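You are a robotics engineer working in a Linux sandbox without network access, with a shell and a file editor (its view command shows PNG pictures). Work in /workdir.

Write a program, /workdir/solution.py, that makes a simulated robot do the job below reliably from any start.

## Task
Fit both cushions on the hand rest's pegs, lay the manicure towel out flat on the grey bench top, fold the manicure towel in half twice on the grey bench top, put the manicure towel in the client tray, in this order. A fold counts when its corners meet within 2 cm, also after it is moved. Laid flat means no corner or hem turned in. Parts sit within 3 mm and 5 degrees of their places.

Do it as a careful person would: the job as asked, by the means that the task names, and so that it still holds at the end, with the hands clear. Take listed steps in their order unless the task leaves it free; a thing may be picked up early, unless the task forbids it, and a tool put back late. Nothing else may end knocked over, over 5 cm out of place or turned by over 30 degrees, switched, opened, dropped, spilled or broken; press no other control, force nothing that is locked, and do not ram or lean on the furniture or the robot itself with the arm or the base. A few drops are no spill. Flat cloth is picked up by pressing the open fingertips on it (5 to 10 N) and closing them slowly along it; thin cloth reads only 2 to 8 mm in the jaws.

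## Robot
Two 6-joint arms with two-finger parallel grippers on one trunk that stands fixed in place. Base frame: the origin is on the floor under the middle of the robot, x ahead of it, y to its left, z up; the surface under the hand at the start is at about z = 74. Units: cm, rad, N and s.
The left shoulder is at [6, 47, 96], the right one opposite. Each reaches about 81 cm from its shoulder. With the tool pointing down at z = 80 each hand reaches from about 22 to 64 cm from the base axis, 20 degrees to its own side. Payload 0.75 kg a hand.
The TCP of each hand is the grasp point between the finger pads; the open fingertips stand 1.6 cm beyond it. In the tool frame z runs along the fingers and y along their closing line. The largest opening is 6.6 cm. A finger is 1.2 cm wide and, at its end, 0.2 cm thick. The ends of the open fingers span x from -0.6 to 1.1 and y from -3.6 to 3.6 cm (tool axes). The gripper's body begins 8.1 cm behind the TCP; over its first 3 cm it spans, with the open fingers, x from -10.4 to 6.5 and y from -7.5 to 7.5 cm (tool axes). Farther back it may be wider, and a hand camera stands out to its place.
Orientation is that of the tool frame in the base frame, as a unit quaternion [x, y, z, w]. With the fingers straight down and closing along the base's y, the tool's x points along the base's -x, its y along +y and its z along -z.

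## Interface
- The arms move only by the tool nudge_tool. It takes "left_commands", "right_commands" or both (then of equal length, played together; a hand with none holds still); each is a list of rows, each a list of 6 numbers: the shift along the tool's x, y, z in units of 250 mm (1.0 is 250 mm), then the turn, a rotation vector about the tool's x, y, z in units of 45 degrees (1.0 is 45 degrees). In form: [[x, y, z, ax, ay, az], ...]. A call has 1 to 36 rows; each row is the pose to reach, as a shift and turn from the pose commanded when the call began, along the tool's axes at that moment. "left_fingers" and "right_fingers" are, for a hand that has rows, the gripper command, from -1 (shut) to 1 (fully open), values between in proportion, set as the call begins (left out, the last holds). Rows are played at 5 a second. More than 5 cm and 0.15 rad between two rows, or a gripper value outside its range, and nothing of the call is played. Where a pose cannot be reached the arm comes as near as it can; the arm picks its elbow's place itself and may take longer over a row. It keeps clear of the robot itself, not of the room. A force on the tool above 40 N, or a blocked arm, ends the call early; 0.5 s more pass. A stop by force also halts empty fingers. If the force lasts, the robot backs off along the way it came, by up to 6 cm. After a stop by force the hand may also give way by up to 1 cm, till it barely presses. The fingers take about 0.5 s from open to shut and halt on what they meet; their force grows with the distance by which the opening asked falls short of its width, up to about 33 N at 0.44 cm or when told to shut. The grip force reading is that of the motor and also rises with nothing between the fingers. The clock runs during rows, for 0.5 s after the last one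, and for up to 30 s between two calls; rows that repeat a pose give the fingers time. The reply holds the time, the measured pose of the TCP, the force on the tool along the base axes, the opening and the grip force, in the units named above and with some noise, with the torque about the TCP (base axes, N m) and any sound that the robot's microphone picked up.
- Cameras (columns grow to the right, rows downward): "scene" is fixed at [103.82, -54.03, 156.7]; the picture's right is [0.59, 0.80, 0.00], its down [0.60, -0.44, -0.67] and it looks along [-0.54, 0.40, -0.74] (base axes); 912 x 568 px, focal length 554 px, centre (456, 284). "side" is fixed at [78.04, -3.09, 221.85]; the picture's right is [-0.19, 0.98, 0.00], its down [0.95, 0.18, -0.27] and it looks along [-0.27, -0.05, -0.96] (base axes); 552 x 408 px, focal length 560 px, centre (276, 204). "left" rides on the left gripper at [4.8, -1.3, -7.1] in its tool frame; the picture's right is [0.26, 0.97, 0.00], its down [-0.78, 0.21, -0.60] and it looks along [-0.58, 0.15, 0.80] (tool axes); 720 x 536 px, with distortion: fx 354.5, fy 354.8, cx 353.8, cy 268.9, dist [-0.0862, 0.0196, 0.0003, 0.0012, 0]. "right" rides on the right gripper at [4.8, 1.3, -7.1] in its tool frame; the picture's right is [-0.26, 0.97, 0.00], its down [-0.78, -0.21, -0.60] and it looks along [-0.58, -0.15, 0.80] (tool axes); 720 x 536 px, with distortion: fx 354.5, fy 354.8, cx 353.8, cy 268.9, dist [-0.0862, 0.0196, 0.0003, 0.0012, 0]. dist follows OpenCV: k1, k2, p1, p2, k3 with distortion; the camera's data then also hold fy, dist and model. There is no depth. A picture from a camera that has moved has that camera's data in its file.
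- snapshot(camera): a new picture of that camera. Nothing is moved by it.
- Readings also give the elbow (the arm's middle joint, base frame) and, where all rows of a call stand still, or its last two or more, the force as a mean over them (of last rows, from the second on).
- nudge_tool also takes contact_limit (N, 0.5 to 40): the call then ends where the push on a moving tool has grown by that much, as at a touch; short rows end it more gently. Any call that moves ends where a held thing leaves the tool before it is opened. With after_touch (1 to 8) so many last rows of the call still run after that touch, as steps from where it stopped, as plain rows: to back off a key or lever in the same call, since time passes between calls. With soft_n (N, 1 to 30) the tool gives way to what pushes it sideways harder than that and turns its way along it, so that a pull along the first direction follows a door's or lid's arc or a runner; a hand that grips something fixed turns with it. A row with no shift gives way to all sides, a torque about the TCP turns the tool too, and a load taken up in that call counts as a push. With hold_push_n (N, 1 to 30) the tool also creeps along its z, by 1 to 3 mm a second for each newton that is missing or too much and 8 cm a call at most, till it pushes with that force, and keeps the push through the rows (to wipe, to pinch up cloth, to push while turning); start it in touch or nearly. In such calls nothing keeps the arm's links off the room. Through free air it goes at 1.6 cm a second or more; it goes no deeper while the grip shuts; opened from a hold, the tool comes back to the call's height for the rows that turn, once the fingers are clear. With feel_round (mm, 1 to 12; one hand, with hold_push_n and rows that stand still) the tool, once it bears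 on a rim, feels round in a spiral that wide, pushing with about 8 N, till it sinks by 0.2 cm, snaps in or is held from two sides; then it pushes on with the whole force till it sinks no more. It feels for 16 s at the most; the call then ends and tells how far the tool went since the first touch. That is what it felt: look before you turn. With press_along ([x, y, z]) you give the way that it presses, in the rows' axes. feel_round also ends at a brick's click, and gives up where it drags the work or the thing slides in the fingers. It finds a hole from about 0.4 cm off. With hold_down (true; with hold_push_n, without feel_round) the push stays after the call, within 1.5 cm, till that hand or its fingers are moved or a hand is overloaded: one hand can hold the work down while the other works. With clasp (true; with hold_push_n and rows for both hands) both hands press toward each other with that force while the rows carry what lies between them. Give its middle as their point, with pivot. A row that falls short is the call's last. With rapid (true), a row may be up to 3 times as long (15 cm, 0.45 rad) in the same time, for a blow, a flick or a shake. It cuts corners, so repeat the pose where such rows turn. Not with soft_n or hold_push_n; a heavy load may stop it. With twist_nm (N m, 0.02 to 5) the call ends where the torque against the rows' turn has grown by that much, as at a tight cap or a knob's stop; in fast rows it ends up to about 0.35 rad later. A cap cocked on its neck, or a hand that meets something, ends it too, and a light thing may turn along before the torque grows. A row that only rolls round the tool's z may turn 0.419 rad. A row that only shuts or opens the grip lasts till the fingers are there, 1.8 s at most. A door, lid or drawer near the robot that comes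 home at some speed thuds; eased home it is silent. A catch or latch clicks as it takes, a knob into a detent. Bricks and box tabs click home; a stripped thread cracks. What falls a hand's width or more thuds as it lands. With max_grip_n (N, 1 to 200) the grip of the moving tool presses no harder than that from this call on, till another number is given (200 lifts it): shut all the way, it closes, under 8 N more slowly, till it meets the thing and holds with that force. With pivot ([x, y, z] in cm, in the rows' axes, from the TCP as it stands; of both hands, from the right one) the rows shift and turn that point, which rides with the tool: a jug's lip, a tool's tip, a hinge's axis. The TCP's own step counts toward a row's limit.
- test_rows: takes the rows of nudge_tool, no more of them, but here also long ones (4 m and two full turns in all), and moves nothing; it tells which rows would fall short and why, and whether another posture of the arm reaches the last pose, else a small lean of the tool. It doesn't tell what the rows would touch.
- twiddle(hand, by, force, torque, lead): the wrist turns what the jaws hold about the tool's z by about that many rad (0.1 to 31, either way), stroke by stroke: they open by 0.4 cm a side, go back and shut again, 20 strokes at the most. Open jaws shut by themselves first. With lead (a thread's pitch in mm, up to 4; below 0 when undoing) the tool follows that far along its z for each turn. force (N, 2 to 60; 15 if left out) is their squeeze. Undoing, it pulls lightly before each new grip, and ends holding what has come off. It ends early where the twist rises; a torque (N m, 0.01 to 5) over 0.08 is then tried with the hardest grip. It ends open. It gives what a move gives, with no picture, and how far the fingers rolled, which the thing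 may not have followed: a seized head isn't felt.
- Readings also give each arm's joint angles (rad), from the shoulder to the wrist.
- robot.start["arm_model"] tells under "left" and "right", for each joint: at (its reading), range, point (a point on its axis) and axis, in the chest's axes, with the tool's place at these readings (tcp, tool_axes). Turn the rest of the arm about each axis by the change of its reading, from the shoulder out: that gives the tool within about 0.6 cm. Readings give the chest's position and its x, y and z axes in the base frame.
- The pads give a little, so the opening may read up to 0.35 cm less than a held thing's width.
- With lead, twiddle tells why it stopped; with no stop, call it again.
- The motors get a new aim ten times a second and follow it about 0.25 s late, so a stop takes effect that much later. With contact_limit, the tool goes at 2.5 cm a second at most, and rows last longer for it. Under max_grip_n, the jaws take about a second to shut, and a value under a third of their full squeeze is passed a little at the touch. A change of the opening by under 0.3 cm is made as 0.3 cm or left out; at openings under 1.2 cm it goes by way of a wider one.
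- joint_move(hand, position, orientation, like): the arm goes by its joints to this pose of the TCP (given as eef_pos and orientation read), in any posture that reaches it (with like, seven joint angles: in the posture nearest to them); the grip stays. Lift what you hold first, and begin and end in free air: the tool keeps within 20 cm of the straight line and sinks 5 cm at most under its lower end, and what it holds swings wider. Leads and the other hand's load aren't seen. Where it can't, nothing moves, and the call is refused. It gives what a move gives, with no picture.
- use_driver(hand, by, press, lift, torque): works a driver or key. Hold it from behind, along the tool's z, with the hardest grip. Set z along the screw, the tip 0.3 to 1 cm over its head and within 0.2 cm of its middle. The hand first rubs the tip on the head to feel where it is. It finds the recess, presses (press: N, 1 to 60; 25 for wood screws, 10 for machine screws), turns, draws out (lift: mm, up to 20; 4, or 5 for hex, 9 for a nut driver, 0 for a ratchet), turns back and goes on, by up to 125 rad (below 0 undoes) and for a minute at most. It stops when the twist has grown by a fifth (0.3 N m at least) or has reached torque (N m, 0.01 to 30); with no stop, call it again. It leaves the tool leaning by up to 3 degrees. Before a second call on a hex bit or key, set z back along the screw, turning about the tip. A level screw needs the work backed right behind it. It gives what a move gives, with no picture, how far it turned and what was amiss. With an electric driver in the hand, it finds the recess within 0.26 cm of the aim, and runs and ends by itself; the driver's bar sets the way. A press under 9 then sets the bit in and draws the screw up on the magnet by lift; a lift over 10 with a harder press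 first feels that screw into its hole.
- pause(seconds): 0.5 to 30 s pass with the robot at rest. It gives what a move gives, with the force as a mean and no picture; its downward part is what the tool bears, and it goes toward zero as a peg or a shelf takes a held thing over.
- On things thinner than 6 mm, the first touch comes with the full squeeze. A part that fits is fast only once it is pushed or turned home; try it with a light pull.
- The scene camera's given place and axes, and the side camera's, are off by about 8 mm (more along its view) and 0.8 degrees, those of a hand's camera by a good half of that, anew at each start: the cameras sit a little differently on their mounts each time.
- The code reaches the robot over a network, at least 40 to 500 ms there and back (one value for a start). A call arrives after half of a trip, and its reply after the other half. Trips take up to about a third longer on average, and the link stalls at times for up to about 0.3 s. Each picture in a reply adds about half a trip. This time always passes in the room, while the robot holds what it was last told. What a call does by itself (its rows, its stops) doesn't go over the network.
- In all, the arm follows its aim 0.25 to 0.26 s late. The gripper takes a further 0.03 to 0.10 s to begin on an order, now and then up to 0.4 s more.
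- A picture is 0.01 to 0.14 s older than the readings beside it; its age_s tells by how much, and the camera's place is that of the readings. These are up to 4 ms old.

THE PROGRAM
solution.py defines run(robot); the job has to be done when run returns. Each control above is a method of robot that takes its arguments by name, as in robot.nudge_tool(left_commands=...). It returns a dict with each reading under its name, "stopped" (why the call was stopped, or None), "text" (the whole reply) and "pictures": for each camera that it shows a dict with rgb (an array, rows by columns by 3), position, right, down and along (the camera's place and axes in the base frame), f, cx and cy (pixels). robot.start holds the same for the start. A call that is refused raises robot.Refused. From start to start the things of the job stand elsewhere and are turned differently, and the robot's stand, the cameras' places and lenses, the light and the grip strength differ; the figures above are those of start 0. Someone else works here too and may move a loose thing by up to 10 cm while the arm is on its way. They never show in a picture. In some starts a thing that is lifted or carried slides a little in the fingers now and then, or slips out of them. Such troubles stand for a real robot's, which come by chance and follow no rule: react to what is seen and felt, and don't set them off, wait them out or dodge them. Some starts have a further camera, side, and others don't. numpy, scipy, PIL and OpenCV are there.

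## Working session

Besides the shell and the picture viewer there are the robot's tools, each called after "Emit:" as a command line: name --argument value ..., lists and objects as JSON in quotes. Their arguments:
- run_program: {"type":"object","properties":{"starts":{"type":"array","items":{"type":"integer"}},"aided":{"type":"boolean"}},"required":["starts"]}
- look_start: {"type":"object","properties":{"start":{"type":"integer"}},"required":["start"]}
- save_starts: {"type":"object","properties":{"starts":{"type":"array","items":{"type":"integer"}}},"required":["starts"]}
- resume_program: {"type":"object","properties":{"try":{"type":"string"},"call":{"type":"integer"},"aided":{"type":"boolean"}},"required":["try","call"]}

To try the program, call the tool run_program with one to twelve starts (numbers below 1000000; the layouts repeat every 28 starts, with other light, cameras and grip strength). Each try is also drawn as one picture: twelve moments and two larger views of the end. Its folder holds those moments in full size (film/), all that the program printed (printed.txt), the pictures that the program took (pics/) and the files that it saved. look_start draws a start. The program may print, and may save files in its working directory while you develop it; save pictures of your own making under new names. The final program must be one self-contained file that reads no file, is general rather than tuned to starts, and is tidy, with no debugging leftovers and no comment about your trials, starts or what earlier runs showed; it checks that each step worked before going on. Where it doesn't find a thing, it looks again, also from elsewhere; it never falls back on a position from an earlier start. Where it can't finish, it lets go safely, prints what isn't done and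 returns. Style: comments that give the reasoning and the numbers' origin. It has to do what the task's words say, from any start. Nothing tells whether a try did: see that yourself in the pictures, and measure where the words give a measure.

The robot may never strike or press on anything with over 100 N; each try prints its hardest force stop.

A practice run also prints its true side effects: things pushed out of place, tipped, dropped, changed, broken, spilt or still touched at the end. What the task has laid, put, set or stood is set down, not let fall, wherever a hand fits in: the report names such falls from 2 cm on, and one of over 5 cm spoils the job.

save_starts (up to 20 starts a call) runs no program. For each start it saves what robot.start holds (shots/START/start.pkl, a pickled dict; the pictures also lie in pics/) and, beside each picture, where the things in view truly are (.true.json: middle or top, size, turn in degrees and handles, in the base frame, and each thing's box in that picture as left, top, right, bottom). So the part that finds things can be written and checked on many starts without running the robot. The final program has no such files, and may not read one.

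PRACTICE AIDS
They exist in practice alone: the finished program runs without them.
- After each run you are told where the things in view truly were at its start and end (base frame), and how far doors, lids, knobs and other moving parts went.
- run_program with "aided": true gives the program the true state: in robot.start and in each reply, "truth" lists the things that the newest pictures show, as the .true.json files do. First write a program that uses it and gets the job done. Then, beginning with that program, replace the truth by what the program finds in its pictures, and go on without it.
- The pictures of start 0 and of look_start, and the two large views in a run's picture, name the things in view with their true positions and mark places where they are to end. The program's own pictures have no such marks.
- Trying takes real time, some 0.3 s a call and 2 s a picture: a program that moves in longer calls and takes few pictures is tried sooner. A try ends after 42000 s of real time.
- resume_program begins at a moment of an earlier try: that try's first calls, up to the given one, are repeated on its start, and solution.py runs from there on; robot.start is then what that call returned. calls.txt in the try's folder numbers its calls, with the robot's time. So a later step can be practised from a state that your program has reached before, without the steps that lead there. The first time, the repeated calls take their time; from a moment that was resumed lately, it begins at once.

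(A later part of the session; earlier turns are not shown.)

```bash
cd /workdir; cat src/82_sight.py src/85_spread.py
```

```text
# ---------------------------------------------------------------- seeing the towel

Patch = namedtuple("Patch", "place half flaw")  # a rectangle of cloth and how far its edge strays
Tip = namedtuple("Tip", "place outward")        # a corner of the cloth and the way that it points
FREE_RAY = unit(np.array([0, -0.42, 1]))    # the middle of the band that the fingers leave free


def view_pose(rig, hand, xy, heading, distance, lean=0.0):
    """The tool pose that shows a place on the bench clear of the fingers."""
    at = rig.arms[hand].mount.apply(distance * FREE_RAY)
    return reach_pose(rig, hand, at_height(xy, 0), tool_axes(heading, lean), at)


def look_down(rig, spots, distance, lean=0.0):
    """Each hand's view of its spot, given as place and heading."""
    rig.rise(list(spots), 11)
    rig.travel({hand: view_pose(rig, hand, *spot, distance, lean) for hand, spot in spots.items()},
               grips={hand: MAX_OPENING for hand in spots})
    return {hand: rig.look(hand) for hand in spots}


def towel_edge(view, height=0.2):
    """The towel's outline in a view as places on the bench, but for where something hides it."""
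    tint = cv2.GaussianBlur(view.rgb @ np.float32(TINTS["towel"]), (0, 0), 0.7)
    rest = cv2.dilate(view.mask("brass") * (view.blue < -0.45) | view.mask("cushion"), np.ones((9, 9)))
    edge = [np.zeros((0, 2))]
    for contour in view.contours("towel"):
        points, outward = snap_to_edge(contour, tint)
        # A contact shadow is dark only for some pixels, a finger for many.
        true = np.max([sample(view.brightness, points + k * outward) for k in (5, 12)], 0) > DARK
        true &= sample(view.fingers | rest, points + 3 * outward) == 0
        true &= ((contour > 4) & (contour < view.size - 5)).all(1)
        if true.sum() > 20:
            edge.append(view.on_plane(points[true], height))
    edge = np.concatenate(edge)
    return edge[((edge > SEARCH_AREA[0] - 5) & (edge < SEARCH_AREA[1] + 5)).all(1)]


def towel_spots(view, margin):
    """Places on a 1 cm grid that are covered by the towel, up to `margin` inside its outline."""
    xs, ys = (np.arange(low, high) for low, high in zip(*SEARCH_AREA))
    pixels, seen = view.pixels(grid(xs, ys, [BENCH_Z + 1]))
    covered = seen & (sample(view.mask("towel"), pixels) > 0)
    depth = distance_transform_edt(covered.reshape(len(xs), len(ys))).ravel()
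    return grid(xs, ys)[depth >= np.clip(depth.max(), 2, margin)]


def gap_under(view, xy):
    """The height of the lowest point of a towel that hangs over a place, seen from the side.

    Each ray counts where it passes the plumb line.  The picture ends 26 cm over the bench.
    """
    rays = view.rays(max(view.contours("towel"), key=len, default=np.zeros((0, 2))))
    reach = rays[:, :2] @ (xy - view.pose.p[:2]) / norm(rays[:, :2]) ** 2
    points = view.pose.p + reach[:, None] * rays
    return np.min(points[norm(points[:, :2] - xy) < 15, 2] - BENCH_Z, initial=26)


def find_tip(points, near, within):
    """The tip of an outline near a roughly known one; it points along the middle of its flanks."""
    points = points[norm(points - near.place) < within + 4.5]
    close = points[norm(points - near.place) < within]
    if len(close) < 20:
        raise Failed("the towel's tip is not where it should be")
    place = close[np.argmax(close @ direction(near.outward))]
    flanks = points[np.abs(norm(points - place) - 3.5) < 1.0] - place
    if len(flanks) < 2:
        return Tip(place, near.outward)
    turns = wrap(np.arctan2(-flanks[:, 1], -flanks[:, 0]) - near.outward)
    return Tip(place, near.outward + (turns.min() + turns.max()) / 2)


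def fit_patch(points, place, half, spread=1.0, scales=(4, 2, 0.7, 0.25)):
    """The rectangle that an outline follows, from a guess of its place and half sizes."""
    points = points[box_distance(unplaced(place, points), half) < 10]
    if len(points) < 100:
        raise Failed("the towel is not where it was laid")
    values = {"place": np.array(place, float), "half": np.array(half, float)}

    def misfit(values, scale):
        return box_distance(unplaced(values["place"], points), values["half"])
    robust_fit([(["place", "half"], misfit)], values,
               {"place": (values["place"], PLACE_PRIOR), "half": (values["half"], spread)}, scales)
    # Ten edge points are under 1 cm of outline; fewer may be specks.
    flaw = np.sort(np.abs(misfit(values, 1)))[-10]
    log("  patch", values["place"][:2], "%.1f" % np.degrees(values["place"][2]), 2 * values["half"], len(points), np.percentile(misfit(values, 1), [0.5, 5, 50, 95, 99.5]), "flaw %.2f" % flaw)  # DEBUG
    return Patch(values["place"], values["half"], flaw)


def survey_patch(rig, place, half, distance, height):
    """A rectangle of cloth seen from over both of its ends, and each hand's part of its outline.

    The cameras sit 15 degrees round on the hands; the lean puts them right over the edges.
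    """
    spots = {hand: (placed(place, np.array([0, side(hand) * (half[1] - 2)])),
                    place[2] - side(hand) * np.radians(105)) for hand in HANDS}
    views = look_down(rig, spots, distance, lean=-0.12)
    edges = {hand: towel_edge(view, height) for hand, view in views.items()}
    # Seen at a slant from the other end, raised edges would be misplaced.
    edges = {hand: edge[side(hand) * unplaced(place, edge)[:, 1] > -4] for hand, edge in edges.items()}
    return fit_patch(np.concatenate(list(edges.values())), place, half), edges


def refit_patch(patch, points, scales=(0.7, 0.25)):
    """A patch moved onto a part of its outline, as one hand has seen it."""
    return fit_patch(points, patch.place, patch.half, spread=0.03, scales=scales)


def corner_of(patch, x, y, inset=0.0):
    """A patch's corner by the signs of its x and y, or a point that far inside it."""
    return placed(patch.place, (patch.half - inset / np.sqrt(2)) * [x, y])


def find_flaps(rig, view):
    """Up to two tips of the cloth that lies beyond the hands, the right one first.

    A tip is the outermost point for a wide fan of directions; each comes with their middle.
    """
    middle = (rig.tips("left") + rig.tips("right"))[:2] / 2
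    points = np.r_[towel_edge(view) - middle, [[0, 0]]]
    points = points[norm(points) < 36]
    angles = np.radians(np.arange(-75, 76, 3))
    outermost = points[np.argmax(points @ direction(angles), 0)]
    tips = []
    for fan in sorted(norm(outermost[:, None] - outermost) < 1.2, key=sum, reverse=True):
        tip = outermost[fan].mean(0)
        if fan.sum() >= 4 and tip[0] > 9 and all(norm(middle + tip - t.place) > 6 for t in tips):
            tips.append(Tip(middle + tip, angles[fan].mean()))
    log("  flaps", view.camera, [(t.place - middle, int(np.degrees(t.outward))) for t in tips])  # DEBUG
    return sorted(tips[:2], key=lambda tip: tip.place[1])


def hem_contrast(view, start, way):
    """How clearly a thin line shows on the towel for 10 cm from a place on, about along a way.

    The line is the side of a hem that lies on other cloth.
    """
    light = np.log(view.rgb.mean(-1) + 6)
    cloth = cv2.morphologyEx(view.mask("towel"), cv2.MORPH_CLOSE, np.ones((5, 5), np.uint8))
    along, across = np.linspace(1, 11, 72)[:, None], np.arange(-2, 2, 0.06)
    best = 0.0
    for skew in np.arange(-0.25, 0.26, 0.02):
        offsets = (across + skew * along)[..., None]
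        points = start + along[..., None] * way + offsets * way[::-1] * [1, -1]
        pixels = view.pixels(np.dstack([points, np.full(offsets.shape, BENCH_Z + 0.3)]))[0]
        strips = sample(light, pixels).reshape(6, -1, len(across)).mean(1)
        lines = gaussian_filter1d(strips, 7, axis=1) - gaussian_filter1d(strips, 1, axis=1)
        on_cloth = sample(cloth, pixels).reshape(6, -1, len(across)).all(1)
        lines *= gaussian_filter1d(on_cloth * 1.0, 7, axis=1) > 0.98
        best = max(best, np.abs(np.median(lines, 0))[18:-18].max())
    return best


def upper_flap(view, tips):
    """The side of the flap that lies on top: from the notch between the tips its hem runs on."""
    right, left = tips["right"].place, tips["left"].place
    middle, to_left, gap = (left + right) / 2, unit(left - right), norm(left - right)
    edge = np.r_[towel_edge(view), [middle]]
    between = edge[(norm(edge - middle) < 0.6 * gap) & (np.abs((edge - middle) @ to_left) < 0.4 * gap)]
    notch = between[np.argmin(between @ (to_left[::-1] * [1, -1]))]
    ring = edge[np.abs(norm(edge - notch) - 3) < 1] - notch
    scores = {}
    for hand, tip in tips.items():
        flank = ring[side(hand) * ring @ to_left > 0]
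        way = -unit(flank.mean(0) if len(flank) else tip.place - notch)
        # A hem that faces away from the camera hardly shows even if it is on top.
        facing = side(hand) * way[::-1] * [-1, 1] @ unit(view.pose.p[:2] - notch)
        scores[hand] = hem_contrast(view, notch, way) - 0.012 * np.clip(3 * facing, 0, 1)
        log("  hem", hand, notch - middle, "%.0f %.3f %.2f" % (np.degrees(angle_of(way)), hem_contrast(view, notch, way), facing))  # DEBUG
    return max(scores, key=scores.get)


# ---------------------------------------------------------------- spreading the towel
#
# Hung from any point, the towel ends below in a corner; hung from that one, in the opposite
# corner.  Held by these two it hangs in two flaps, whose tips are the other corners.  One
# hand changes over to such a tip, and the towel hangs open from a long edge.

CORNER_PINCHES = ((3.5, 5.0), (3.0, 4.2), (4.0, 5.5))   # how far inside a tip, and the opening
# The hands' headings that leave the cloth between them untwisted.  It leaves a pinched corner
# at the back of the left hand and at the front of the right one.
BY_DIAGONAL = {"left": np.pi / 2, "right": np.pi / 2}
BY_LONG_EDGE = {"left": np.pi / 4, "right": 3 * np.pi / 4}
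BY_HEM = {"left": -np.pi / 2, "right": np.pi / 2}


def pinch_heap(rig, hand):
    """Pinch the towel, however it lies, on the side that is nearest to a hand's shoulder."""
    def nearest(view):
        spots = towel_spots(view, 4.0)
        return min(spots, key=lambda spot: norm(spot - rig.arms[hand].shoulder[:2]), default=None)
    for _ in range(4):
        spot = next((s for s in map(nearest, views_from_anywhere(rig)) if s is not None), None)
        if spot is None:
            raise Failed("the towel is not to be seen")
        # With the fingers leaning by 30 degrees an arm reaches 68 cm.
        if hand == "left" and norm(spot - rig.arms[hand].shoulder[:2]) > 66:
            return False
        heading = bearing(rig, hand, spot)
        rig.park([other(hand)])
        spot = nearest(look_down(rig, {hand: (spot + 2 * direction(heading), heading)}, 32)[hand])
        log("heap", hand, spot)  # DEBUG
        if spot is not None and pinch(rig, hand, spot, heading, 5.5, stiffness=0.3):
            return True
        rig.park([hand])
    raise Failed("the fingers do not get hold of the towel")


def take_heap(rig, room):
    """The towel in the left hand; if that cannot reach it, the right one draws it over first."""
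    for _ in range(3):
        if pinch_heap(rig, "left"):
            return
        pinch_heap(rig, "right")
        rig.rise(["right"], 12, speed=1.5)
        rig.travel({"right": reach_pose(rig, "right", at_height((room.lane, 2), 12))}, speed=2.5)
        rig.move("right", reach_pose(rig, "right", at_height((room.lane, 4), 1.5)), speed=1.5)
        release(rig, ["right"])
        rig.park(["right"])
        tw(rig, "fetched")  # DEBUG
    raise Failed("the towel stays out of the left hand's reach")


def pinch_tip(rig, hand, tip, within=9.0, lean=0.0):
    """Look closely at a tip that is known to within some cm, and pinch it."""
    for depth, opening in CORNER_PINCHES:
        spot = (tip.place - 4 * direction(tip.outward), bearing(rig, hand, tip.place))
        tip = find_tip(towel_edge(look_down(rig, {hand: spot}, 25, lean / 2)[hand]), tip, within)
        log(" tip", hand, tip.place, "%.0f" % np.degrees(tip.outward))  # DEBUG
        heading = tip.outward if hand == "left" else tip.outward + np.pi
        if pinch(rig, hand, tip.place - depth * direction(tip.outward), heading, opening, lean=lean):
            return
    raise Failed("the fingers do not get hold of the towel's tip")


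def dip(rig, room, heading, height):
    """Hang the towel from the left hand and draw its lowest tip out along the lane.

    The tip touches on a shallow ramp, so that it trails flat and clear of the other cloth,
    which still hangs.  Returns the hanging length and that tip.
    """
    def hold_at(y, height):
        return reach_pose(rig, "left", at_height((room.lane, y), height), tool_axes(heading))
    rig.rise(HANDS, 14, speed=2)
    level_views = (rig.gaze("right", at_height((room.lane, -6), 12), np.radians(angle), lean, 36)
                   for lean in (0.95, 0.8) for angle in (90, 105, 120))
    rig.travel({"left": hold_at(-6, height),
                "right": max(level_views, key=lambda pose: min(rig.arms["right"].ease(pose), 0.5))},
               grips={"right": MAX_OPENING})
    for _ in range(4):
        rig.hold(["left"], 4)
        check_hold(rig, ["left"])
        gap = gap_under(rig.look("right"), rig.tips("left")[:2])
        length = rig.tips("left")[2] - BENCH_Z - gap
        if 2.5 < gap < 18:  # clear of the bench, and near the camera's own height
            break
        rig.move("left", hold_at(-6, np.clip(length + 12, 18, 54)))
    tw(rig, "hang %.1f" % length)  # DEBUG
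    ramp = ((-6, 1.5), (4, -3.2), (14, -8), (19, -8.5))
    rig.move("left", *[hold_at(y, max(length + over, 3)) for y, over in ramp], speed=2.5)
    check_hold(rig, ["left"])
    edge = towel_edge(rig.look("right"))
    tw(rig, "dipped")  # DEBUG
    if len(edge) < 20:
        raise Failed("the trailing towel is not to be seen")
    return length, Tip(edge[edge[:, 1].argmin()], -np.pi / 2)


def take_diagonal(rig, room, by_tip):
    """From a hold in the left hand, on a tip or anywhere, to two opposite corners."""
    for count in range(7):
        heading = BY_DIAGONAL["left"] if by_tip else -np.pi / 2
        length, tip = dip(rig, room, heading, 50 if by_tip else 33)
        log("dip", count, tip.place, "%.1f" % length)  # DEBUG
        # Pinched at a corner the towel hangs by 36 to 42 cm, unless it is still caught in itself.
        if by_tip and length > 36.5 - 0.5 * count:
            pinch_tip(rig, "right", tip, lean=0.6)
            return
        end = (room.lane, np.clip(19 + 0.8 * (length - 8), 22, room.lane_end))
        rig.move("left", reach_pose(rig, "left", at_height(end, 1.2), tool_axes(heading)), speed=2.5)
        if not by_tip:
            move_tray(rig, room, lambda: room.tray_aside, 2.0)
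            tw(rig, "tray aside")  # DEBUG
        release(rig, ["left"])
        pinch_tip(rig, "left", tip)
        by_tip = True
    raise Failed("the towel does not hang from a corner")


def corner_station(rig, middle, width, headings):
    """Both hands' poses for holding two corners on either side of a point."""
    return {hand: reach_pose(rig, hand, middle + [0, side(hand) * width / 2, 0], tool_axes(headings[hand]))
            for hand in HANDS}


def hoist(rig, room, headings):
    """Lift the towel clear of the bench with both hands and pull it taut; their distance."""
    width = min(span(rig) - 0.5, 34)
    rig.rise(HANDS, 15, speed=2)
    rig.travel(corner_station(rig, at_height(room.sheet + [9, 0], 36), width, headings), speed=2)
    stretch(rig)
    tw(rig, "  up %.1f" % span(rig))  # DEBUG
    return span(rig)


def shake_out(rig, length, end, way, headings, slack, short=0.0):
    """Shake the hoisted towel, which hangs by `length`, and lay it down, going `way` along x.

    The hands stop `short` before and over their end.
    """
    def station(distance, height):
        middle = at_height(end - [way * max(distance, short), 0], max(height, short))
        return corner_station(rig, middle, width, headings)
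    width = span(rig) - slack
    shake(rig)
    lay(rig, station, length, ramp=8 - 2 * min(way, 0), speed=3.2)


def change_over(rig, room):
    """Lay down the towel that hangs from its diagonal, and move one hand to the upper flap's tip.

    False if it shows no flaps.
    """
    end = np.array([max(room.edge + 4.5, 27.5), room.sheet[1]])
    shake_out(rig, 22, end, -1, BY_DIAGONAL, slack=1.5)
    views = {camera: rig.look(camera) for camera in rig.fixed_cameras}
    found = max((find_flaps(rig, view) for view in views.values()), key=len)
    checkpoint(rig, "M", room=vars(room))  # DEBUG
    if not found:
        return False
    if len(found) == 1:
        hand, tip = "left" if found[0].place[1] > end[1] else "right", found[0]
    else:
        tips = {"right": found[0], "left": found[1]}
        hand = upper_flap(views["scene"], tips)
        tip = tips[hand]
    log("upper", hand)  # DEBUG
    if hand == "left":  # its flap is hard to reach: draw it up to 5 cm short of the rest
        closer = np.array([0, np.clip(end[1] + 16.5 - tip.place[1], 0, 8)])
        carry(rig, [{h: rig.pose(h).shifted(np.r_[closer, 0.3]) for h in HANDS}], 1.5)
        tip = Tip(tip.place + closer, tip.outward)
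    release(rig, [hand])
    pinch_tip(rig, hand, tip, within=5)
    tw(rig, "adjacent")  # DEBUG
    return True


def take_long_edge(rig, room):
    """From a heap to the towel hoisted by the two ends of a long edge.

    Pinched 3.5 cm inside its corners, the diagonal spans 41.4 cm, a long edge 34.8 and a
    short one 22.6; along an edge the bends round the fingers take up to 5 cm of that.
    """
    take_heap(rig, room)
    for count in range(5):
        take_diagonal(rig, room, by_tip=count > 0)
        checkpoint(rig, "diag", room=vars(room))  # DEBUG
        if hoist(rig, room, BY_DIAGONAL) > 39 and change_over(rig, room):
            if hoist(rig, room, BY_LONG_EDGE) > 26.5:
                return
        rig.hold(["right"], 3, {"right": MAX_OPENING})
        rig.move("right", rig.pose("right").shifted([0, -12, 6]))
    raise Failed("the hands do not get the ends of a long edge")


# ---------------------------------------------------------------- laying it flat
#
# Corners that hung free come down flat, those that were pinched anyhow do not.  So the towel
# is laid with its free hem near the robot, taken up neatly along that hem and laid once more.

SHEET_HALF = np.array([TOWEL_SHORT, TOWEL_LONG]) / 2
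EDGE_OPENING = 5.2      # for a pinch at an edge of the spread towel
LIP = 1.4               # the cloth left outside a pinch along the hem, for a fingertip to stand on
HEM_HANG = 22.6         # from such a pinch to the far hem; part of the ridge hangs out of the jaws
Curl = namedtuple("Curl", "hand tip depth")     # a corner that is turned in by some depth


def survey_sheet(rig, place):
    """The towel as it lies, each hand's part of its outline, and its curled corners.

    It is flat if there are none; where more than its corners is amiss, they are None.
    """
    sheet, edges = survey_patch(rig, place, SHEET_HALF, 30, 0.2)
    # A hem that is turned in by 1 cm takes that much from the outline.
    if sheet.flaw > 3.5 or np.abs(sheet.half - SHEET_HALF).max() > 0.45:
        return sheet, edges, None
    curls = []
    for hand, edge in edges.items():
        own = refit_patch(sheet, edge)
        inside = -box_distance(unplaced(own.place, edge), own.half)
        for x in (-1, 1):
            tip = Tip(corner_of(own, x, side(hand)), own.place[2] + np.arctan2(side(hand), x))
            gaps = norm(edge - tip.place)
            log("  corner", hand, x, "%.2f %.2f" % (gaps.min(), inside[gaps < gaps.min() + 1].max()))  # DEBUG
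            # A flat tip shows to within 0.3 cm.  One that is only hidden leaves no cut across it.
            if gaps.min() > 0.75 and inside[gaps < gaps.min() + 1].max() > 0.4:
                curls.append(Curl(hand, tip, gaps.min()))
    explained = 0.7 * max((curl.depth for curl in curls), default=0)
    return sheet, edges, curls if sheet.flaw < 0.85 + explained else None


def uncurl(rig, curl):
    """Turn a corner out and press it flat; False if the hand cannot get at it.

    The shut fingers hover inside the curl and open along the corner's diagonal, which moves
    one of them outward at an even height.
    """
    hand, outward = curl.hand, direction(curl.tip.outward)
    last = 0.7 + MAX_OPENING / 2    # from here the outer finger stands 0.7 cm inside the tip
    first = max(last, 2 * curl.depth + 1.2)
    try:
        pose = level_pose(rig, hand, curl.tip.place - last * outward, curl.tip.outward + np.pi / 2,
                          MAX_OPENING, period=np.pi, stiffness=5)
    except Failed:
        return False
    along = pose.R[:2, 1] @ outward
    if abs(along) < 0.97 or clearance(pose, MAX_OPENING, [rest_obstacle(rig)]) < 0.7:
        return False
    start = pose.shifted(np.r_[(last - first) * outward, 0])
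    rig.rise([hand], 10)
    rig.travel({hand: start.shifted(10 * UP)}, grips={hand: 0.3})
    rig.settle(hand, start.shifted(1.6 * UP), 0.2)
    rig.move(hand, start.shifted(0.4 * UP), speed=0.4)
    bear(rig, hand, start.apply(TIP), rows=6)
    hover(rig, hand, 0.5)
    rig.hold([hand], 4, {hand: MAX_OPENING})
    rig.move(hand, Pose(np.r_[pose.p[:2], rig.pose(hand).p[2]], pose.R), speed=0.5)
    tw(rig, "  skimmed")  # DEBUG
    bear(rig, hand, pose.apply(TIP), roll=-0.03 * along, rows=10)
    tw(rig, "  pressed")  # DEBUG
    rig.move(hand, rig.pose(hand).shifted(5 * UP), speed=1.0)
    return True


def pinch_sheet(rig, patches, line):
    """Pinch both short edges `line` cm beyond their middles, each as its own hand has seen it."""
    pinches = {}
    for hand, own in patches.items():
        xy = placed(own.place, np.array([line, side(hand) * (own.half[1] - 2)]))
        pinches[hand] = level_pose(rig, hand, xy, own.place[2] - side(hand) * np.pi / 2, EDGE_OPENING,
                                   stiffness=5)
    rig.travel({hand: pose.shifted(6 * UP) for hand, pose in pinches.items()},
               grips={hand: EDGE_OPENING for hand in HANDS}, max_grip_n=33)
    for hand in HANDS:
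        press(rig, hand, pinches[hand])
    shut(rig, HANDS)
    tw(rig, "  pinched")  # DEBUG
    return pinches


def near_corners(edges):
    """For each hand the whole towel as its near corner suggests, and whether that hem is flat."""
    patches, flat = {}, True
    for hand, edge in edges.items():
        signs = np.array([-1, side(hand)])
        tip = edge[np.argmax(edge @ signs)]
        guess = Patch(np.r_[tip - signs * SHEET_HALF, 0], SHEET_HALF, np.inf)
        own = refit_patch(guess, edge[norm(edge - tip) < 11], scales=(2, 0.7, 0.25))
        square = own.flaw < 1.4 and abs(own.place[2]) < 0.5    # a small curl leaves room to pinch
        patches[hand], flat = own if square else guess, flat and square
    hem = norm(corner_of(patches["left"], -1, 1) - corner_of(patches["right"], -1, -1))
    log("  hem %.1f" % hem, flat)  # DEBUG
    if hem < 24:
        raise Failed("the towel has not opened out")
    return patches, flat and abs(hem - TOWEL_LONG) < 2


def lay_away(rig, room, headings):
    """Lay the hoisted towel down with its free hem near the robot; its place."""
    hem = np.array([max(room.edge + 6, 29.5), room.sheet[1] - 1.5])
    # Stopping short keeps the left gripper's body over the cushions.
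    shake_out(rig, HEM_HANG + 1, hem + [22, 0], 1, headings, slack=0.5, short=4)
    release(rig, HANDS)
    return np.r_[hem + [SHEET_HALF[0], 0], 0]


def lay_sheet(rig, room, pinches):
    """Lift the towel by the ridge along its near hem and lay it out flat; its place."""
    def station(xy, height, width, tilt=0.0):
        return {hand: reach_pose(rig, hand, at_height(xy + [0, side(hand) * width / 2], height),
                                 about_y(tilt) @ square[hand]) for hand in HANDS}
    square = {hand: about_z(-wrap(angle_of(pose.R[:, 1]), np.pi)) @ pose.R for hand, pose in pinches.items()}
    end = room.sheet + [LIP + 8, 0]
    rig.rise(HANDS, 4, speed=1.5)
    carry(rig, [station(end + [3, 0], 28, span(rig) - 0.8)], 2)
    stretch(rig)
    width = span(rig)
    tw(rig, "  up")  # DEBUG
    shake(rig)
    # The fingers land backing off by 1 cm and pointing toward the robot, so that the lip of
    # cloth under them lands that way too.  Then they tip over onto it and stroke the ridge out.
    lay(rig, lambda distance, height: station(end + [distance - 1, 0], max(height, 2), width, 0.2 * (height < 9)),
        HEM_HANG, ramp=7, speed=3.2)
    carry(rig, [station(end - [0.3, 0], 0.9, width, 0.2), station(end, 0.5, width, -0.08)], 0.7)
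    tw(rig, "  down")  # DEBUG
    unpinch(rig, HANDS, 4.0, stroke=6.5)
    return np.r_[room.sheet + [SHEET_HALF[0], 0], 0]


def flatten(rig, room):
    """From the towel hoisted by a long edge to the flat one's patch and outlines.

    A corner or hem that lies under the towel can stay so however often it is laid.  Then the
    towel is turned round, which also turns it over and brings that part on top.
    """
    place, neat_lays = lay_away(rig, room, BY_LONG_EDGE), 0
    for _ in range(8):
        sheet, edges, curls = survey_sheet(rig, place)
        tw(rig, "sheet %s" % (curls and [(c.hand, round(c.depth, 2)) for c in curls]))  # DEBUG
        checkpoint(rig, "rough%d" % _, room=vars(room), sheet=tuple(sheet), edges=edges, place=place)  # DEBUG
        if curls and sum(uncurl(rig, curl) for curl in curls):
            sheet, edges, curls = survey_sheet(rig, place)
            tw(rig, "sheet %s" % (curls and [(c.hand, round(c.depth, 2)) for c in curls]))  # DEBUG
        if curls == []:
            return sheet, edges
        patches, flat_hem = near_corners(edges)
        pinches = pinch_sheet(rig, patches, LIP + EDGE_OPENING / 2 - SHEET_HALF[0])
        if not holds(rig, HANDS):
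            unpinch(rig, HANDS, EDGE_OPENING)
        elif flat_hem and neat_lays < (1 if curls else 2):
            place, neat_lays = lay_sheet(rig, room, pinches), neat_lays + 1
        else:
            hoist(rig, room, BY_HEM)
            place, neat_lays = lay_away(rig, room, BY_HEM), 0
    raise Failed("a corner or hem stays turned in")
```

```bash
cd /workdir; cat dev/f.py dev/h.py dev/k3.py dev/rest.py; ls dev; ls runs | tail -20
```

```text
# dev wrapper for the whole job
def dist(c): return np.array([norm(c[i]-c[j]) for i,j in ((0,3),(1,2),(0,1),(3,2),(0,2),(1,3))])
def tw(rig,tag='',cam='scene'):
    rig.look(cam); t=things(rig,'manicure towel'); y=things(rig,'client tray')
    head='%s n%d t%.0f w%.0f jaws %.2f %.2f'%(tag,rig.robot.n,rig.robot.__dict__.get('t',0),time.time()-_T0,*[rig.arms[h].opening for h in HANDS])
    if t and 'own_corners' in t[0]:
        c=np.array(t[0]['own_corners']); c2=c-[0,0,74]
        head+=' | '+' '.join('(%.1f %.1f %.1f)'%tuple(p) for p in c2)+' open %s top %.1f'%(t[0]['lies_open'],t[0]['top_z']-74)
        if dist(c).min()<6: head+=' D '+' '.join('%.2f'%d for d in dist(c))
    if y and tag in('tray aside','end'): head+=' tray '+str({k:v for k,v in y[0].items() if k in('centre','middle','turn','yaw','yaw_deg','turn_deg')})
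    log(head)
OVER=[0,0]
class Abort(Exception): pass
def start_over(rig,room,trouble):
    log('OVER',trouble); tw(rig,'over'); OVER[0]+=1
    if OVER[0]>OVER[1]: raise Abort()
def reroom(d):
    r=Room.__new__(Room); r.__dict__.update(d); return r
_run=run
@guarded
def run(robot): _run(Counter(robot))
_ss=survey_sheet; _NS=[0]; LIMIT=[1000]
def survey_sheet(rig,place):
    r=_ss(rig,place); _NS[0]+=1
    if rig.robot.__dict__.get('t',0)>LIMIT[0]-200 and r[2]!=[]: raise Abort()
    return r
_fp=fit_patch; _LAST=[0]
def fit_patch(*a,**k): _LAST[0]=_fp(*a,**k); return _LAST[0]
def lenient(f):
    def g(*a):
        try: return f(*a)
        except Failed as e:
            log('IGNORED',e)
            if _LAST[0].flaw>4: raise
            return _LAST[0]
    return g
survey_strip=lenient(survey_strip); survey_packet=lenient(survey_packet)
def start_over(rig,room,trouble):
    log('OVER',trouble); tw(rig,'over')
    if rig.robot.__dict__.get('t',0)>LIMIT[0]-520: raise Abort()
# dev harness
import pickle,time,base64,traceback
np.set_printoptions(precision=2,suppress=True,linewidth=200)
_TIMES=open('times.txt','w')
class Counter:
    def __init__(s,robot,n=0,start=None):
        s.r=robot; s.n=n; s.start=start or robot.start; s.Refused=robot.Refused; s.last=robot.start; s.truth={}; s.log=[]
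    def __getattr__(s,k):
        f=getattr(s.r,k)
        def g(**a):
            s.n+=1; w=time.time(); r=f(**a); s.last=r; s.t=r.get('time',s.__dict__.get('t',0)); print(s.n,k,'%.1f %.1f'%(s.t,time.time()-w),file=_TIMES,flush=True)
            if r.get('stopped') and not a.get('feel_round'): print(f'   [{s.n}] STOP',r['stopped'])
            for key in r:
                if 'out of reach' in key: print(f'   [{s.n}]',key)
            for l in r['text'].splitlines():
                if 'sound' in l or 'heard' in l: print(f'   [{s.n}]',l)
            for t in r.get('truth',[]) or []: s.truth[t['name'] if 'name' in t else str(t)[:20]]=t
            return r
        return g
_look=Rig.look
LOOKS=[]
def _look2(self,camera):
    v=_look(self,camera)
    LOOKS.append(dict(n=self.robot.n,camera=camera,pose=tuple(v.pose),given=tuple(v.given),grey=v.grey,truth=self.robot.last.get('truth'),hands={h:tuple(self.pose(h)) for h in HANDS},opening={h:self.arms[h].opening for h in HANDS}))
    pickle.dump(LOOKS,open('looks.pkl','wb'))
    return v
Rig.look=_look2
def checkpoint(rig,name,**extra):
    n=rig.robot.n
    st=dict(n=n,values=rig.values,greys=rig.greys,fixed=rig.fixed_cameras,extra=extra,
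      more={k:v for k,v in rig.__dict__.items() if k not in ('robot','arms','fixed_cameras','priors','sightings','greys','values','first_views')},
      arms={h:{k:(('P',)+tuple(v) if isinstance(v,Pose) else v) for k,v in a.__dict__.items()} for h,a in rig.arms.items()})
    pickle.dump(st,open(f'cp_{name}.pkl','wb')); name.isdigit() or log(f'== checkpoint {name} call {n}')
def restore(robot,blob):
    st=pickle.loads(base64.b64decode(blob)); rig=Rig.__new__(Rig)
    rig.robot=Counter(robot,st['n']); rig.values=st['values']; rig.greys=st['greys']; rig.fixed_cameras=st['fixed']; rig.priors={}; rig.sightings=[]; rig.arms={}
    rig.__dict__.update(st['more'])
    for h,d in st['arms'].items():
        a=Arm.__new__(Arm); a.__dict__.update({k:(Pose(*v[1:]) if isinstance(v,tuple) and len(v) and isinstance(v[0],str) else v) for k,v in d.items()}); rig.arms[h]=a
    for h,a in rig.arms.items(): a.errors=rig.values[h+' joints']
    return rig,st['extra']
def show_cal(rig):
    for k,v in rig.values.items(): log(k,np.degrees(v) if 'joints' in k else (np.r_[v[:3],np.degrees(v[3:])] if len(v)==6 else np.r_[v[:2],np.degrees(v[2])]))
    log('res',np.array([np.median(abs(f(rig.values,1))) for _,f in rig.sightings]))
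_LOG=open('log.txt','w')
def log(*a): print(*a,file=_LOG,flush=True)
def things(rig,name): return [t for t in (rig.robot.last.get('truth') or []) if t['name']==name]

def guarded(f):
    def g(robot):
        try: f(robot)
        except Exception as e: log(traceback.format_exc()); print('EXC',repr(e))
    return g
def tw(rig,tag='',cam='scene'):
    v=rig.look(cam); t=things(rig,'manicure towel')
    if t: log(tag,'n',rig.robot.n,'corners',t[0]['own_corners'],'open',t[0]['lies_open'],'top',t[0]['top_z'],'jaws',[rig.arms[h].opening for h in HANDS],'tips',rig.tips('left'),rig.tips('right'))
    checkpoint(rig,str(rig.robot.n))
    return np.array(t[0]['own_corners']) if t else None
import copy
def probe(rig,paths):
    arms=copy.deepcopy(rig.arms)
    call={h+'_commands':rig.rows(h,p) for h,p in paths.items()}
    rig.arms=arms
    r=rig.robot.r.test_rows(**call); return r['text'] if isinstance(r,dict) else r
_T0=time.time()
def clock(rig,tag=''): log('clock',tag,'wall %.0f sim %.0f n %d'%(time.time()-_T0,getattr(rig.robot,'__dict__').get('t',0),rig.robot.n))
def about_x(a): return Rotation.from_rotvec([a,0,0]).as_matrix()
def peek(rig,tag,place,h=0.5):
    try: return survey_packet(rig,place,h)
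    except Failed as e: log('peek',e); return _LAST[0]
def fold_pose(xy,h,yaw,tilt):
    return tip_pose(at_height(xy,h), about_z(yaw)@about_x(tilt)@tool_axes(0))
@guarded
def run(robot):
    rig,x=restore(robot,BLOB); room=reroom(x['room']); strip=Patch(*x['strip'])
    packet=second_fold(rig,strip)
    yaw=packet.place[2]; out=direction(yaw-np.pi/2); T=np.radians(30)
    view=look_down(rig,{'right':(placed(packet.place,np.array([0,-6])),yaw)},26)['right']
    packet=refit_patch(packet,towel_edge(view,0.8),scales=(4,2,0.7,0.25))
    xy=placed(packet.place,np.array([0,0.9-packet.half[1]]))
    p=fold_pose(xy,0.95,yaw,0.08)
    rig.travel({'right':p.shifted(-5*p.R[:,2])},grips={'right':4.0},max_grip_n=33)
    rig.settle('right',p.shifted(-2*p.R[:,2]),0.2); rig.move('right',p,speed=0.5); log(rig.tips('right')); rig.look('right')
    rig.hold(['right'],3,{'right':0},max_grip_n=33); tw(rig,'gripped'); rig.look('right')
    rig.move('right',fold_pose(xy+1.0*out,2.0,yaw,0.5),fold_pose(xy+2*out,3.5,yaw,1.1),speed=1); tw(rig,'tilted'); rig.look('right')
    q=fold_pose(xy+3*out,1.4,yaw,0.75); rig.move('right',q,speed=1); tw(rig,'down'); rig.look('right')
    release(rig,['right']); tw(rig,'released')
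    room.tray_aside[2]=np.radians(-65); move_tray(rig,room,lambda:room.tray_aside,3.0)
    view=look_down(rig,{'right':(placed(packet.place,np.array([0,-9])),yaw)},26)['right']
    packet=refit_patch(packet,towel_edge(view,0.8),scales=(4,2,0.7,0.25))
    xy=placed(packet.place,np.array([0,1.4-packet.half[1]]))
    p=fold_pose(xy,1.15,yaw,T)
    rig.travel({'right':p.shifted(-5*p.R[:,2])},grips={'right':3.6},max_grip_n=33)
    rig.settle('right',p.shifted(-2*p.R[:,2]),0.2); rig.move('right',p,speed=0.5); log(rig.tips('right')); rig.look('right')
    rig.hold(['right'],3,{'right':0},max_grip_n=33); tw(rig,'gripped'); rig.look('right')
    tray=room.tray; start=rig.tips('right')[:2]
    trailing=angle_of(start-tray[:2])
    for _ in range(4):
        end=tray[:2]-8.6*direction(trailing)
        length,axle,poses=norm(end-start),start-13*out,[]
        for gone in np.linspace(0,length,int(length/2)):
            q=start+gone*unit(end-start); trailing=angle_of(axle-q); axle=q+13*direction(trailing)
            poses.append(fold_pose(q,min(1.3+0.35*gone,4.6,1.5+0.75*(length-gone)),trailing-np.pi/2,T))
    log('draw',end,np.degrees(trailing),np.degrees(tray[2]),min(rig.arms['right'].ease(p) for p in poses))
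    n=len(poses)
    for part in (poses[:4],poses[4:n*2//3],poses[n*2//3:]): rig.move('right',*part,speed=2); tw(rig,'drawing')
    release(rig,['right']); tw(rig,'drawn')
    peek(rig,'',np.r_[tray[:2],trailing-np.pi/2],0.9)
def rest_of(rig,room,stage=0,x=None):
    if stage<1: x=flatten(rig,room); checkpoint(rig,"flat",room=vars(room),sheet=tuple(x[0]),edges=x[1])
    if stage<2: x=first_fold(rig,room,*x); checkpoint(rig,"strip",room=vars(room),strip=tuple(x))
    if stage<3: x=second_fold(rig,x); checkpoint(rig,"packet",room=vars(room),packet=tuple(x))
    x=put_in_tray(rig,room,x); checkpoint(rig,"intray",room=vars(room),packet=tuple(x))
    put_tray_back(rig,room,x); rig.park(); tw(rig,'end')
_blob.py
a1.py
a2.py
a3.py
a4.py
a5.py
a6.py
a7.py
a8.py
b1.py
b2.py
b3.py
c1.py
c2.py
c3.py
c4.py
c5.py
c6.py
c7.py
col.py
cr.py
cur
dd.py
e1.py
e2.py
e3.py
e4.py
err1.pkl
err1.py
err2.py
f.py
fing.py
fing2.py
fitrest0.py
g1.py
h.py
k1.py
k2.py
k3.py
k4.py
k5.py
kin.py
ld.py
lib0.py
mock.py
mock2.py
mont.py
o1.py
o2.py
o3.py
o4.py
o5.py
ov.py
p.py
p1.py
p2.py
pk.py
q1.py
q2.py
q3.py
q4.py
rest.py
sh.py
sp.py
sq.py
t1.py
t10.py
t11.py
t12.py
t13.py
t14.py
t15.py
t16.py
t17.py
t18.py
t19.py
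t2.py
t20.py
t21.py
t22.py
t23.py
t24.py
t3.py
t4.py
t5.py
t6.py
t7.py
t7a.py
t8.py
t9.py
t_spot.py
top.py
vis0.py
vis1.py
x.py
y.py
z.py
078_start0
078_start26
078_start5
079_start1
079_start10
079_start14
079_start28
079_start4
079_start7
080_start1
080_start14
080_start31
080_start43
080_start47
080_start7
081_start10
082_start10
083_start10
084_start10
085_start10
```

```bash
cd /workdir; cat dev/k4.py; echo -----; cat dev/k5.py; echo ------; cat dev/sp.py; echo -----; cat dev/mock2.py; echo ----; cat dev/dd.py
```

```text
def about_x(a): return Rotation.from_rotvec([a,0,0]).as_matrix()
def peek(rig,tag,place,h=0.5):
    try: return survey_packet(rig,place,h)
    except Failed as e: log('peek',e); return _LAST[0]
def fold_pose(xy,h,yaw,tilt):
    return tip_pose(at_height(xy,h), about_z(yaw)@about_x(tilt)@tool_axes(0))
_lay=lay
def lay(rig,station,length,**k):
    _lay(rig,station,length,**k)
    carry(rig,[station(8,9),station(14,22),station(24,24)],2.5); tw(rig,'rehang')
    _lay(rig,station,length,**dict(k,speed=3.2))
@guarded
def run(robot):
    rig,x=restore(robot,BLOB); room=reroom(x['room']); strip=Patch(*x['strip'])
    packet=second_fold(rig,strip)
    for k in range(2):
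        yaw=packet.place[2]; out=direction(yaw-np.pi/2)
        view=look_down(rig,{'right':(placed(packet.place,np.array([0,-6])),yaw)},26)['right']
        packet=refit_patch(packet,towel_edge(view,0.8),scales=(4,2,0.7,0.25))
        xy=placed(packet.place,np.array([0,0.9-packet.half[1]]))
        p=fold_pose(xy,0.9,yaw,0.0)
        rig.travel({'right':p.shifted(-5*p.R[:,2])},grips={'right':4.4},max_grip_n=33)
        rig.settle('right',p.shifted(-2*p.R[:,2]),0.2); rig.move('right',p,speed=0.5); log(rig.tips('right')); rig.look('right')
        rig.hold(['right'],3,{'right':0},max_grip_n=33); tw(rig,'gripped')
        rig.move('right',fold_pose(xy+1.5*out,2.5,yaw,0.5),fold_pose(xy+4*out,5,yaw,1.2),speed=1.5); tw(rig,'tilted')
        q=fold_pose(xy+7*out,1.4,yaw,0.75); rig.move('right',q,speed=1.5); tw(rig,'down')
        release(rig,['right']); tw(rig,'released'); packet=Patch(packet.place+np.r_[7*out,0],packet.half,0)
-----
def about_x(a): return Rotation.from_rotvec([a,0,0]).as_matrix()
def peek(rig,tag,place,h=0.5):
    try: return survey_packet(rig,place,h)
    except Failed as e: log('peek',e); return _LAST[0]
def fold_pose(xy,h,yaw,tilt):
    return tip_pose(at_height(xy,h), about_z(yaw)@about_x(tilt)@tool_axes(0))
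@guarded
def run(robot):
    rig,x=restore(robot,BLOB); room=reroom(x['room']); strip=Patch(*x['strip'])
    pinch_strip(rig, strip, 5.3); tw(rig, "  pinched")
    upright = strip_pinches(strip.place, np.radians(-3))
    station = lift_fold(rig, upright, strip.place[2] + np.pi / 2, 24, pull=1.3)
    end = strip.place[:2] - [0, 10.5]
    lay(rig, lambda distance, height: station(end + [0, distance], height, np.pi / 2, tilt=38),18.6, ramp=11, over=1.2, end=1.0)
    log([rig.tips(h) for h in HANDS]); L=rig.tips('left')[:2]
    release(rig, ['left']); rig.move('left',rig.pose('left').shifted([0,9,9]),speed=2); rig.park(['left']); tw(rig,'left off')
    xy=rig.tips('right')[:2]; out=np.array([0,-1.]); yaw=0
    rig.move('right',fold_pose(xy+0.7*out,4.6,yaw,1.15),speed=1.0); tw(rig,'tilted')
    rig.move('right',fold_pose(xy+2.5*out,1.3,yaw,0.75),speed=1.0); tw(rig,'down')
    release(rig,['right']); tw(rig,'released')
    packet=peek(rig,'',np.r_[end+[0,7],0]); yaw=packet.place[2]; out=direction(yaw-np.pi/2)
    xy=placed(packet.place,np.array([1.6-packet.half[0],0.7-packet.half[1]]))
    p=fold_pose(xy,1.2,yaw,0.0); log(rig.arms['right'].ease(p))
    rig.travel({'right':p.shifted(-5*p.R[:,2])},grips={'right':4.0},max_grip_n=33)
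    rig.settle('right',p.shifted(-2*p.R[:,2]),0.2); rig.move('right',p,speed=0.5); log(rig.tips('right')); rig.look('right')
    rig.hold(['right'],3,{'right':0},max_grip_n=33); tw(rig,'gripped')
    rig.move('right',fold_pose(xy+0.5*out,2.5,yaw,0.5),fold_pose(xy+1.5*out,4.6,yaw,1.15),speed=1.5); tw(rig,'tilted')
    q=fold_pose(xy+3*out,1.4,yaw,0.75); rig.move('right',q,speed=1.5); tw(rig,'down')
    release(rig,['right']); tw(rig,'released')
    packet=peek(rig,'',packet.place)
    look_down(rig,{'right':(placed(packet.place,np.array([0,7])),packet.place[2]+np.pi/2)},22)
------
# visible corner spread against the truth, for every right-hand look at a packet
exec(open('/workdir/dev/ld.py').read())
ims=[]
for run in sys.argv[1:]:
    d='/workdir/runs/'+run
    rig,L=load_run(d,'cush' if os.path.exists(d+'/cp_cush.pkl') else None)
    for i,l in enumerate(L):
        if l['camera'] not in HANDS: continue
        t=[t for t in l['truth'] or [] if t['name']=='manicure towel' and 'own_corners' in t]
        if not t or l['opening'][l['camera']]<6: continue
        c=np.array(t[0]['own_corners']); D=max(norm(a-b) for a in c for b in c)
        if D>5 or t[0]['top_z']>80 or l['pose'][0][2]<92: continue
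        mid=np.array(t[0].get('centre',t[0].get('middle'))[:2]); h=0.3+(0.4 if mid[1]<-30 else 0)
        v=vw(l); e=towel_edge(v,h); yaw=angle_of(c[:,:2].mean(0)-mid)-angle_of(PACKET_HALF)
        try: p=fit_patch(e,np.r_[mid,yaw],PACKET_HALF)
        except Failed: continue
        u=unplaced(p.place,e)-p.half; u=u[norm(u)<5]
        if len(u)<30 or norm(u).min()>2.5: continue
        P=[u[np.argmax(u@direction(np.radians(a)))] for a in (17,73)]
        cu=unplaced(p.place,c[:,:2]); cu-=cu.mean(0); adj=max(norm(c[a]-c[b]) for a,b in((0,1),(1,2),(2,3),(3,0)))
        print(run,l['n'],'est %.2f true %.2f adj %.2f'%(norm(P[0]-P[1]),D,adj),'dist %.0f'%(l['pose'][0][2]-74),*cu.round(1))
        px=v.pixels(at_height(placed(p.place,p.half-1),h)[None])[0][0]; s=int(355*8/(l['pose'][0][2]-74))
        im=cv2.resize(cv2.getRectSubPix(np.clip(cv2.imread(l['file'])*1.2,0,255).astype(np.uint8),(s,s),tuple(map(float,px))),(290,290),interpolation=cv2.INTER_CUBIC); cv2.putText(im,'%s %d'%(run[:3],l['n']),(3,18),0,.6,(0,255,255),2); ims.append(im)
show(ims,6,1750)
-----
# scripted kinematic check of the whole towel pipeline over the layouts
import sys,os,pickle,glob,json,numpy as np,cv2,inspect,time
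from scipy.spatial.transform import Rotation as Ro
os.makedirs('/tmp/mock',exist_ok=True); os.chdir('/tmp/mock')
src=''.join(open(f).read() for f in sorted(glob.glob('/workdir/src/[1-9]*.py')))
def one(s,upper,verbose=False,curly=False):
    G={'__name__':'sol'}; exec(compile(src,'solution.py','exec'),G); globals().update({k:v for k,v in G.items() if k[0]!='_'})
    st=pickle.load(open(f'/workdir/shots/{s}/start.pkl','rb')); T={}
    for f in glob.glob(f'/workdir/shots/{s}/pics/*.true.json'):
        for t in json.load(open(f))['things']: T[t['name']]=t
    mid=lambda t:np.array(t.get('centre',t.get('middle'))[:2]); 
    rest=np.r_[mid(T['hand rest']),np.pi/2]; x0=round(rest[0]-25)
    T.setdefault('client tray',dict(centre=[x0+20,rest[1]-34.5-33],yaw=20))
    yk=[k for k in T['client tray'] if 'yaw' in k or 'turn' in k][0]
    S=dict(tray=np.r_[mid(T['client tray']),wrap(np.radians(T['client tray'][yk]),np.pi)],heap=mid(T['manicure towel']),n=0); notes={}
    def note(k,v):
        st_=[f.function for f in inspect.stack(0) if f.filename=='solution.py' and f.function not in('send','play','follow','move','travel','carry','do_towel','spread','<lambda>','<dictcomp>','hold')]
        k=k+' '+'<'.join(st_[:3]); notes[k]=min(notes.get(k,9),v)
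    class M:
        Refused=type('Refused',(Exception,),{})
        def __init__(s):
            s.start=st; s.t=0; s.n=0; s.op={'left':6.6,'right':6.6}; s.arm={h:Arm(h,st) for h in s.op}; s.cmd={h:s.arm[h].read for h in s.op}; s.shut={}
        def reply(s):
            r=dict(time=s.t,stopped=None,text='')
            for h in s.op: r.update({h+'_eef_pos':s.cmd[h].p.tolist(),h+'_orientation':Ro.from_matrix(s.cmd[h].R).as_quat().tolist(),h+'_opening':max(s.op[h],.45),h+'_wrist_force':[0,0,0]})
            return r
        def nudge_tool(s,**a):
            s.n+=1; P={}
            for h in s.op:
                rows=a.get(h+'_commands')
                if rows is None: continue
                assert 1<=len(rows)<=36; r=np.array([[0]*6]+rows,float); k=3 if a.get('rapid') else 1
                assert np.linalg.norm(np.diff(r[:,:3],axis=0),axis=1).max()*25<=5*k,('row shift',h)
                Rs=Ro.from_rotvec(r[:,3:]*np.pi/4); assert (Rs[:-1].inv()*Rs[1:]).magnitude().max()<=.15*k,('row turn',h)
                P[h]=[s.cmd[h]@Pose(x[:3]*25,R.as_matrix()) for x,R in zip(r[1:],Rs[1:])]; n=len(rows)
                if h+'_fingers' in a: s.op[h]=(a[h+'_fingers']+1)*3.3
                q=np.array([s.arm[h].joints(p) for p in [s.cmd[h]]+P[h]])
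                if abs(np.diff(q,axis=0)).max()>.5: note('jump '+h,-abs(np.diff(q,axis=0)).max())
                s.cmd[h]=P[h][-1]
                for p in P[h][::2]+P[h][-1:]:
                    e=s.arm[h].ease(p); pts=p.apply(hand_points(s.op[h])); cross=np.r_[grid([-3,0,3],np.linspace(-7.5,7.5,7),[-8.1]),grid(np.linspace(-10.4,6.5,8),[-3,0,3],[-8.1]),hand_points(s.op[h])[56:]]; c=box_distance(flat_pose(rest).inverse().apply(p.apply(cross)),[8.8,2.6,8.6]).min()
                    if e<-0.05: note('ease '+h,e)
                    if c<.7: note('rest '+h,c)
                    if pts[:,0].max()>x0+56: note('wall '+h,x0+58-pts[:,0].max())
                    if p.p[0]<21.5: note('trunk '+h,p.p[0]-22)
                    if p.apply(cross[:45])[:,2].min()<75: note('bench '+h,p.apply(cross[:45])[:,2].min()-74)
            for i in range(0,n,2):
                a_,b_=(P[h][i] if h in P else s.cmd[h] for h in HANDS)
                if norm(a_.p-b_.p)<30:
                    box=grid(np.linspace(-10.4,6.5,6),np.linspace(-7.5,7.5,5),[-8.1,-12]); d=box_distance((a_.inverse()@b_).apply(box)-[-1.95,0,-12],[8.45,7.5,4]).min()
                    if d<0.1: note('hands',d)
            s.t+=.2*n+.8; return s.reply()
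        def snapshot(s,camera): s.t+=.4; return dict(s.reply(),pictures={camera:None})
    m=M(); rig=Rig(m)
    for h in HANDS: rig.values[h+' joints']*=0
    rig.values['rest']=rest
    class V: camera='scene'
    G['Rig'].look=lambda self,c:(m.snapshot(c),V)[1]
    G.update(log=(print if verbose else lambda *a:print(*a) if 'strip at' in str(a[0]) else 0),tw=lambda *a:0,checkpoint=lambda *a,**k:0,start_over=lambda *a:1/0)
    G['find_bench_edge']=lambda rig:x0
    G['spot_tray']=lambda v:S['tray']; G['measure_tray']=lambda v,p:S['tray'].copy()
    tr=G['tray_route']
    def tray_route(rig,tray,goal,cloth): r=tr(rig,tray,goal,cloth); S['tray']=goal.copy(); return r
    G['tray_route']=tray_route
    def spots(v,mg):
        if inspect.stack(0)[2].function=='pinch_heap' and inspect.stack(0)[1].frame.f_locals['hand']=='right': h=S['heap']; S['heap']=np.array([room.lane,-4]); return h+grid([-4,0,4],[-4,0,4])
        return S['heap']+grid([-4,0,4],[-4,0,4])
    G['towel_spots']=spots
    def edge(v,h=0):
        if inspect.stack(0)[1].function=='dip': S['n']+=1; return np.tile(rig.tips('left')[:2]-[1,16],(30,1))
        return np.zeros((30,2))
    G['gap_under']=lambda v,t:rig.tips('left')[2]-74-[22,31,39,43,43][S['n']]; G['near_corners']=lambda e:({h:Patch(S['pl'],SHEET_HALF,0) for h in HANDS},S['k']!=1 or not curly); G['towel_edge']=edge; G['find_tip']=lambda p,n,w:n; G['fit_patch']=lambda p,pl,h,**k:Patch(np.array(pl),np.array(h),0)
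    G['find_flaps']=lambda rig,v:[Tip((rig.tips('left')+rig.tips('right'))[:2]/2+[20.5,8.5*side(h)],.18*side(h)) for h in HANDS[::-1]]; G['upper_flap']=lambda *a:upper
    S['w']=[40.5,34,36,36,36,36]
    def stretch(rig):
        by=S['w'].pop(0)-span(rig); way=unit(rig.tips("left")-rig.tips("right")); carry(rig,[{h:rig.pose(h).shifted(side(h)*by/2*way) for h in HANDS}],.3)
    G['stretch']=stretch
    S['k']=0
    def survey_sheet(rig,place):
        sh,ed=G['survey_patch'](rig,place,SHEET_HALF,30,.2); S['k']+=1; S['pl']=place
        cu=[Curl(h,Tip(corner_of(sh,x,side(h)),np.arctan2(side(h),x)),1.2) for h in HANDS for x in (-1,1)]
        return sh,ed,[None,cu,cu[1:2],None,[],[]][S['k']-1] if curly else [None,[]][S['k']-1]
    G['survey_sheet']=survey_sheet
    un=G['uncurl']
    def uncurl(rig,c):
        r=un(rig,c)
        if not r: note('no uncurl %s %.0f'%(c.hand,np.degrees(c.tip.outward)),0)
        return r
    G['uncurl']=uncurl
    rig.park(); room=Room(rig); t0=time.process_time()
    try: G['put_tray_back'](rig,room,G['do_towel'](rig,room)); rig.park(); res='ok'
    except ZeroDivisionError as e: res='FAILED '+repr(e.__context__)+' '+'<'.join(f.name for f in __import__('traceback').extract_tb(e.__context__.__traceback__)[::-1][:4])
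    print(s,upper,'x0',x0,'yb %.0f'%(rest[1]-34.5),res,'sim %.0f calls %d cpu %.0f'%(m.t,m.n,time.process_time()-t0))
    for k,v in notes.items(): print('     %.2f'%v,k)
for a in sys.argv[1:]:
    one(int(a.rstrip('lvc')),'left' if 'l' in a else 'right','v' in a,'c' in a)
----
# corners in the packet's frame, relative to their mean: strip, packet, drawn
import re,sys,numpy as np
np.set_printoptions(precision=1,suppress=True,linewidth=200,formatter={'float':lambda x:'%5.1f'%x})
for run in sys.argv[1:]:
    yaw=0; print('==',run); order=None
    for l in open(f'/workdir/runs/{run}/log.txt'):
        m=re.match(r'  patch \[.*?\] (\S+) \[(.*?)\].*flaw (\S+)',l)
        if m: yaw=np.radians(float(m[1])); last=m[2]+' flaw '+m[3]
        if re.match(r'  shut',l): jaws=l.split('[')[-1].strip()
        k=l.split()[0] if l.split() else ''
        if k in('strip','packet','apex') and '|' in l:
            c=np.array([[float(x) for x in g.split()] for g in re.findall(r'\(([-\d. ]+)\)',l)])
            R=np.array([[np.cos(yaw),np.sin(yaw),0],[-np.sin(yaw),np.cos(yaw),0],[0,0,1]]); c=c@R.T
            if k=='strip':
                right=[i for i in range(4) if c[i,1]<c[:,1].mean()]
                order=None; c0=c; print('strip ',np.round(c[0]-c[3],1),np.round(c[1]-c[2],1),'right',right,last); continue
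            d=c-np.r_[c[:,:2].mean(0),0]
            print('%-6s'%k,*d,'max %.2f'%max(np.linalg.norm(a-b) for a in c for b in c),jaws,last)
```

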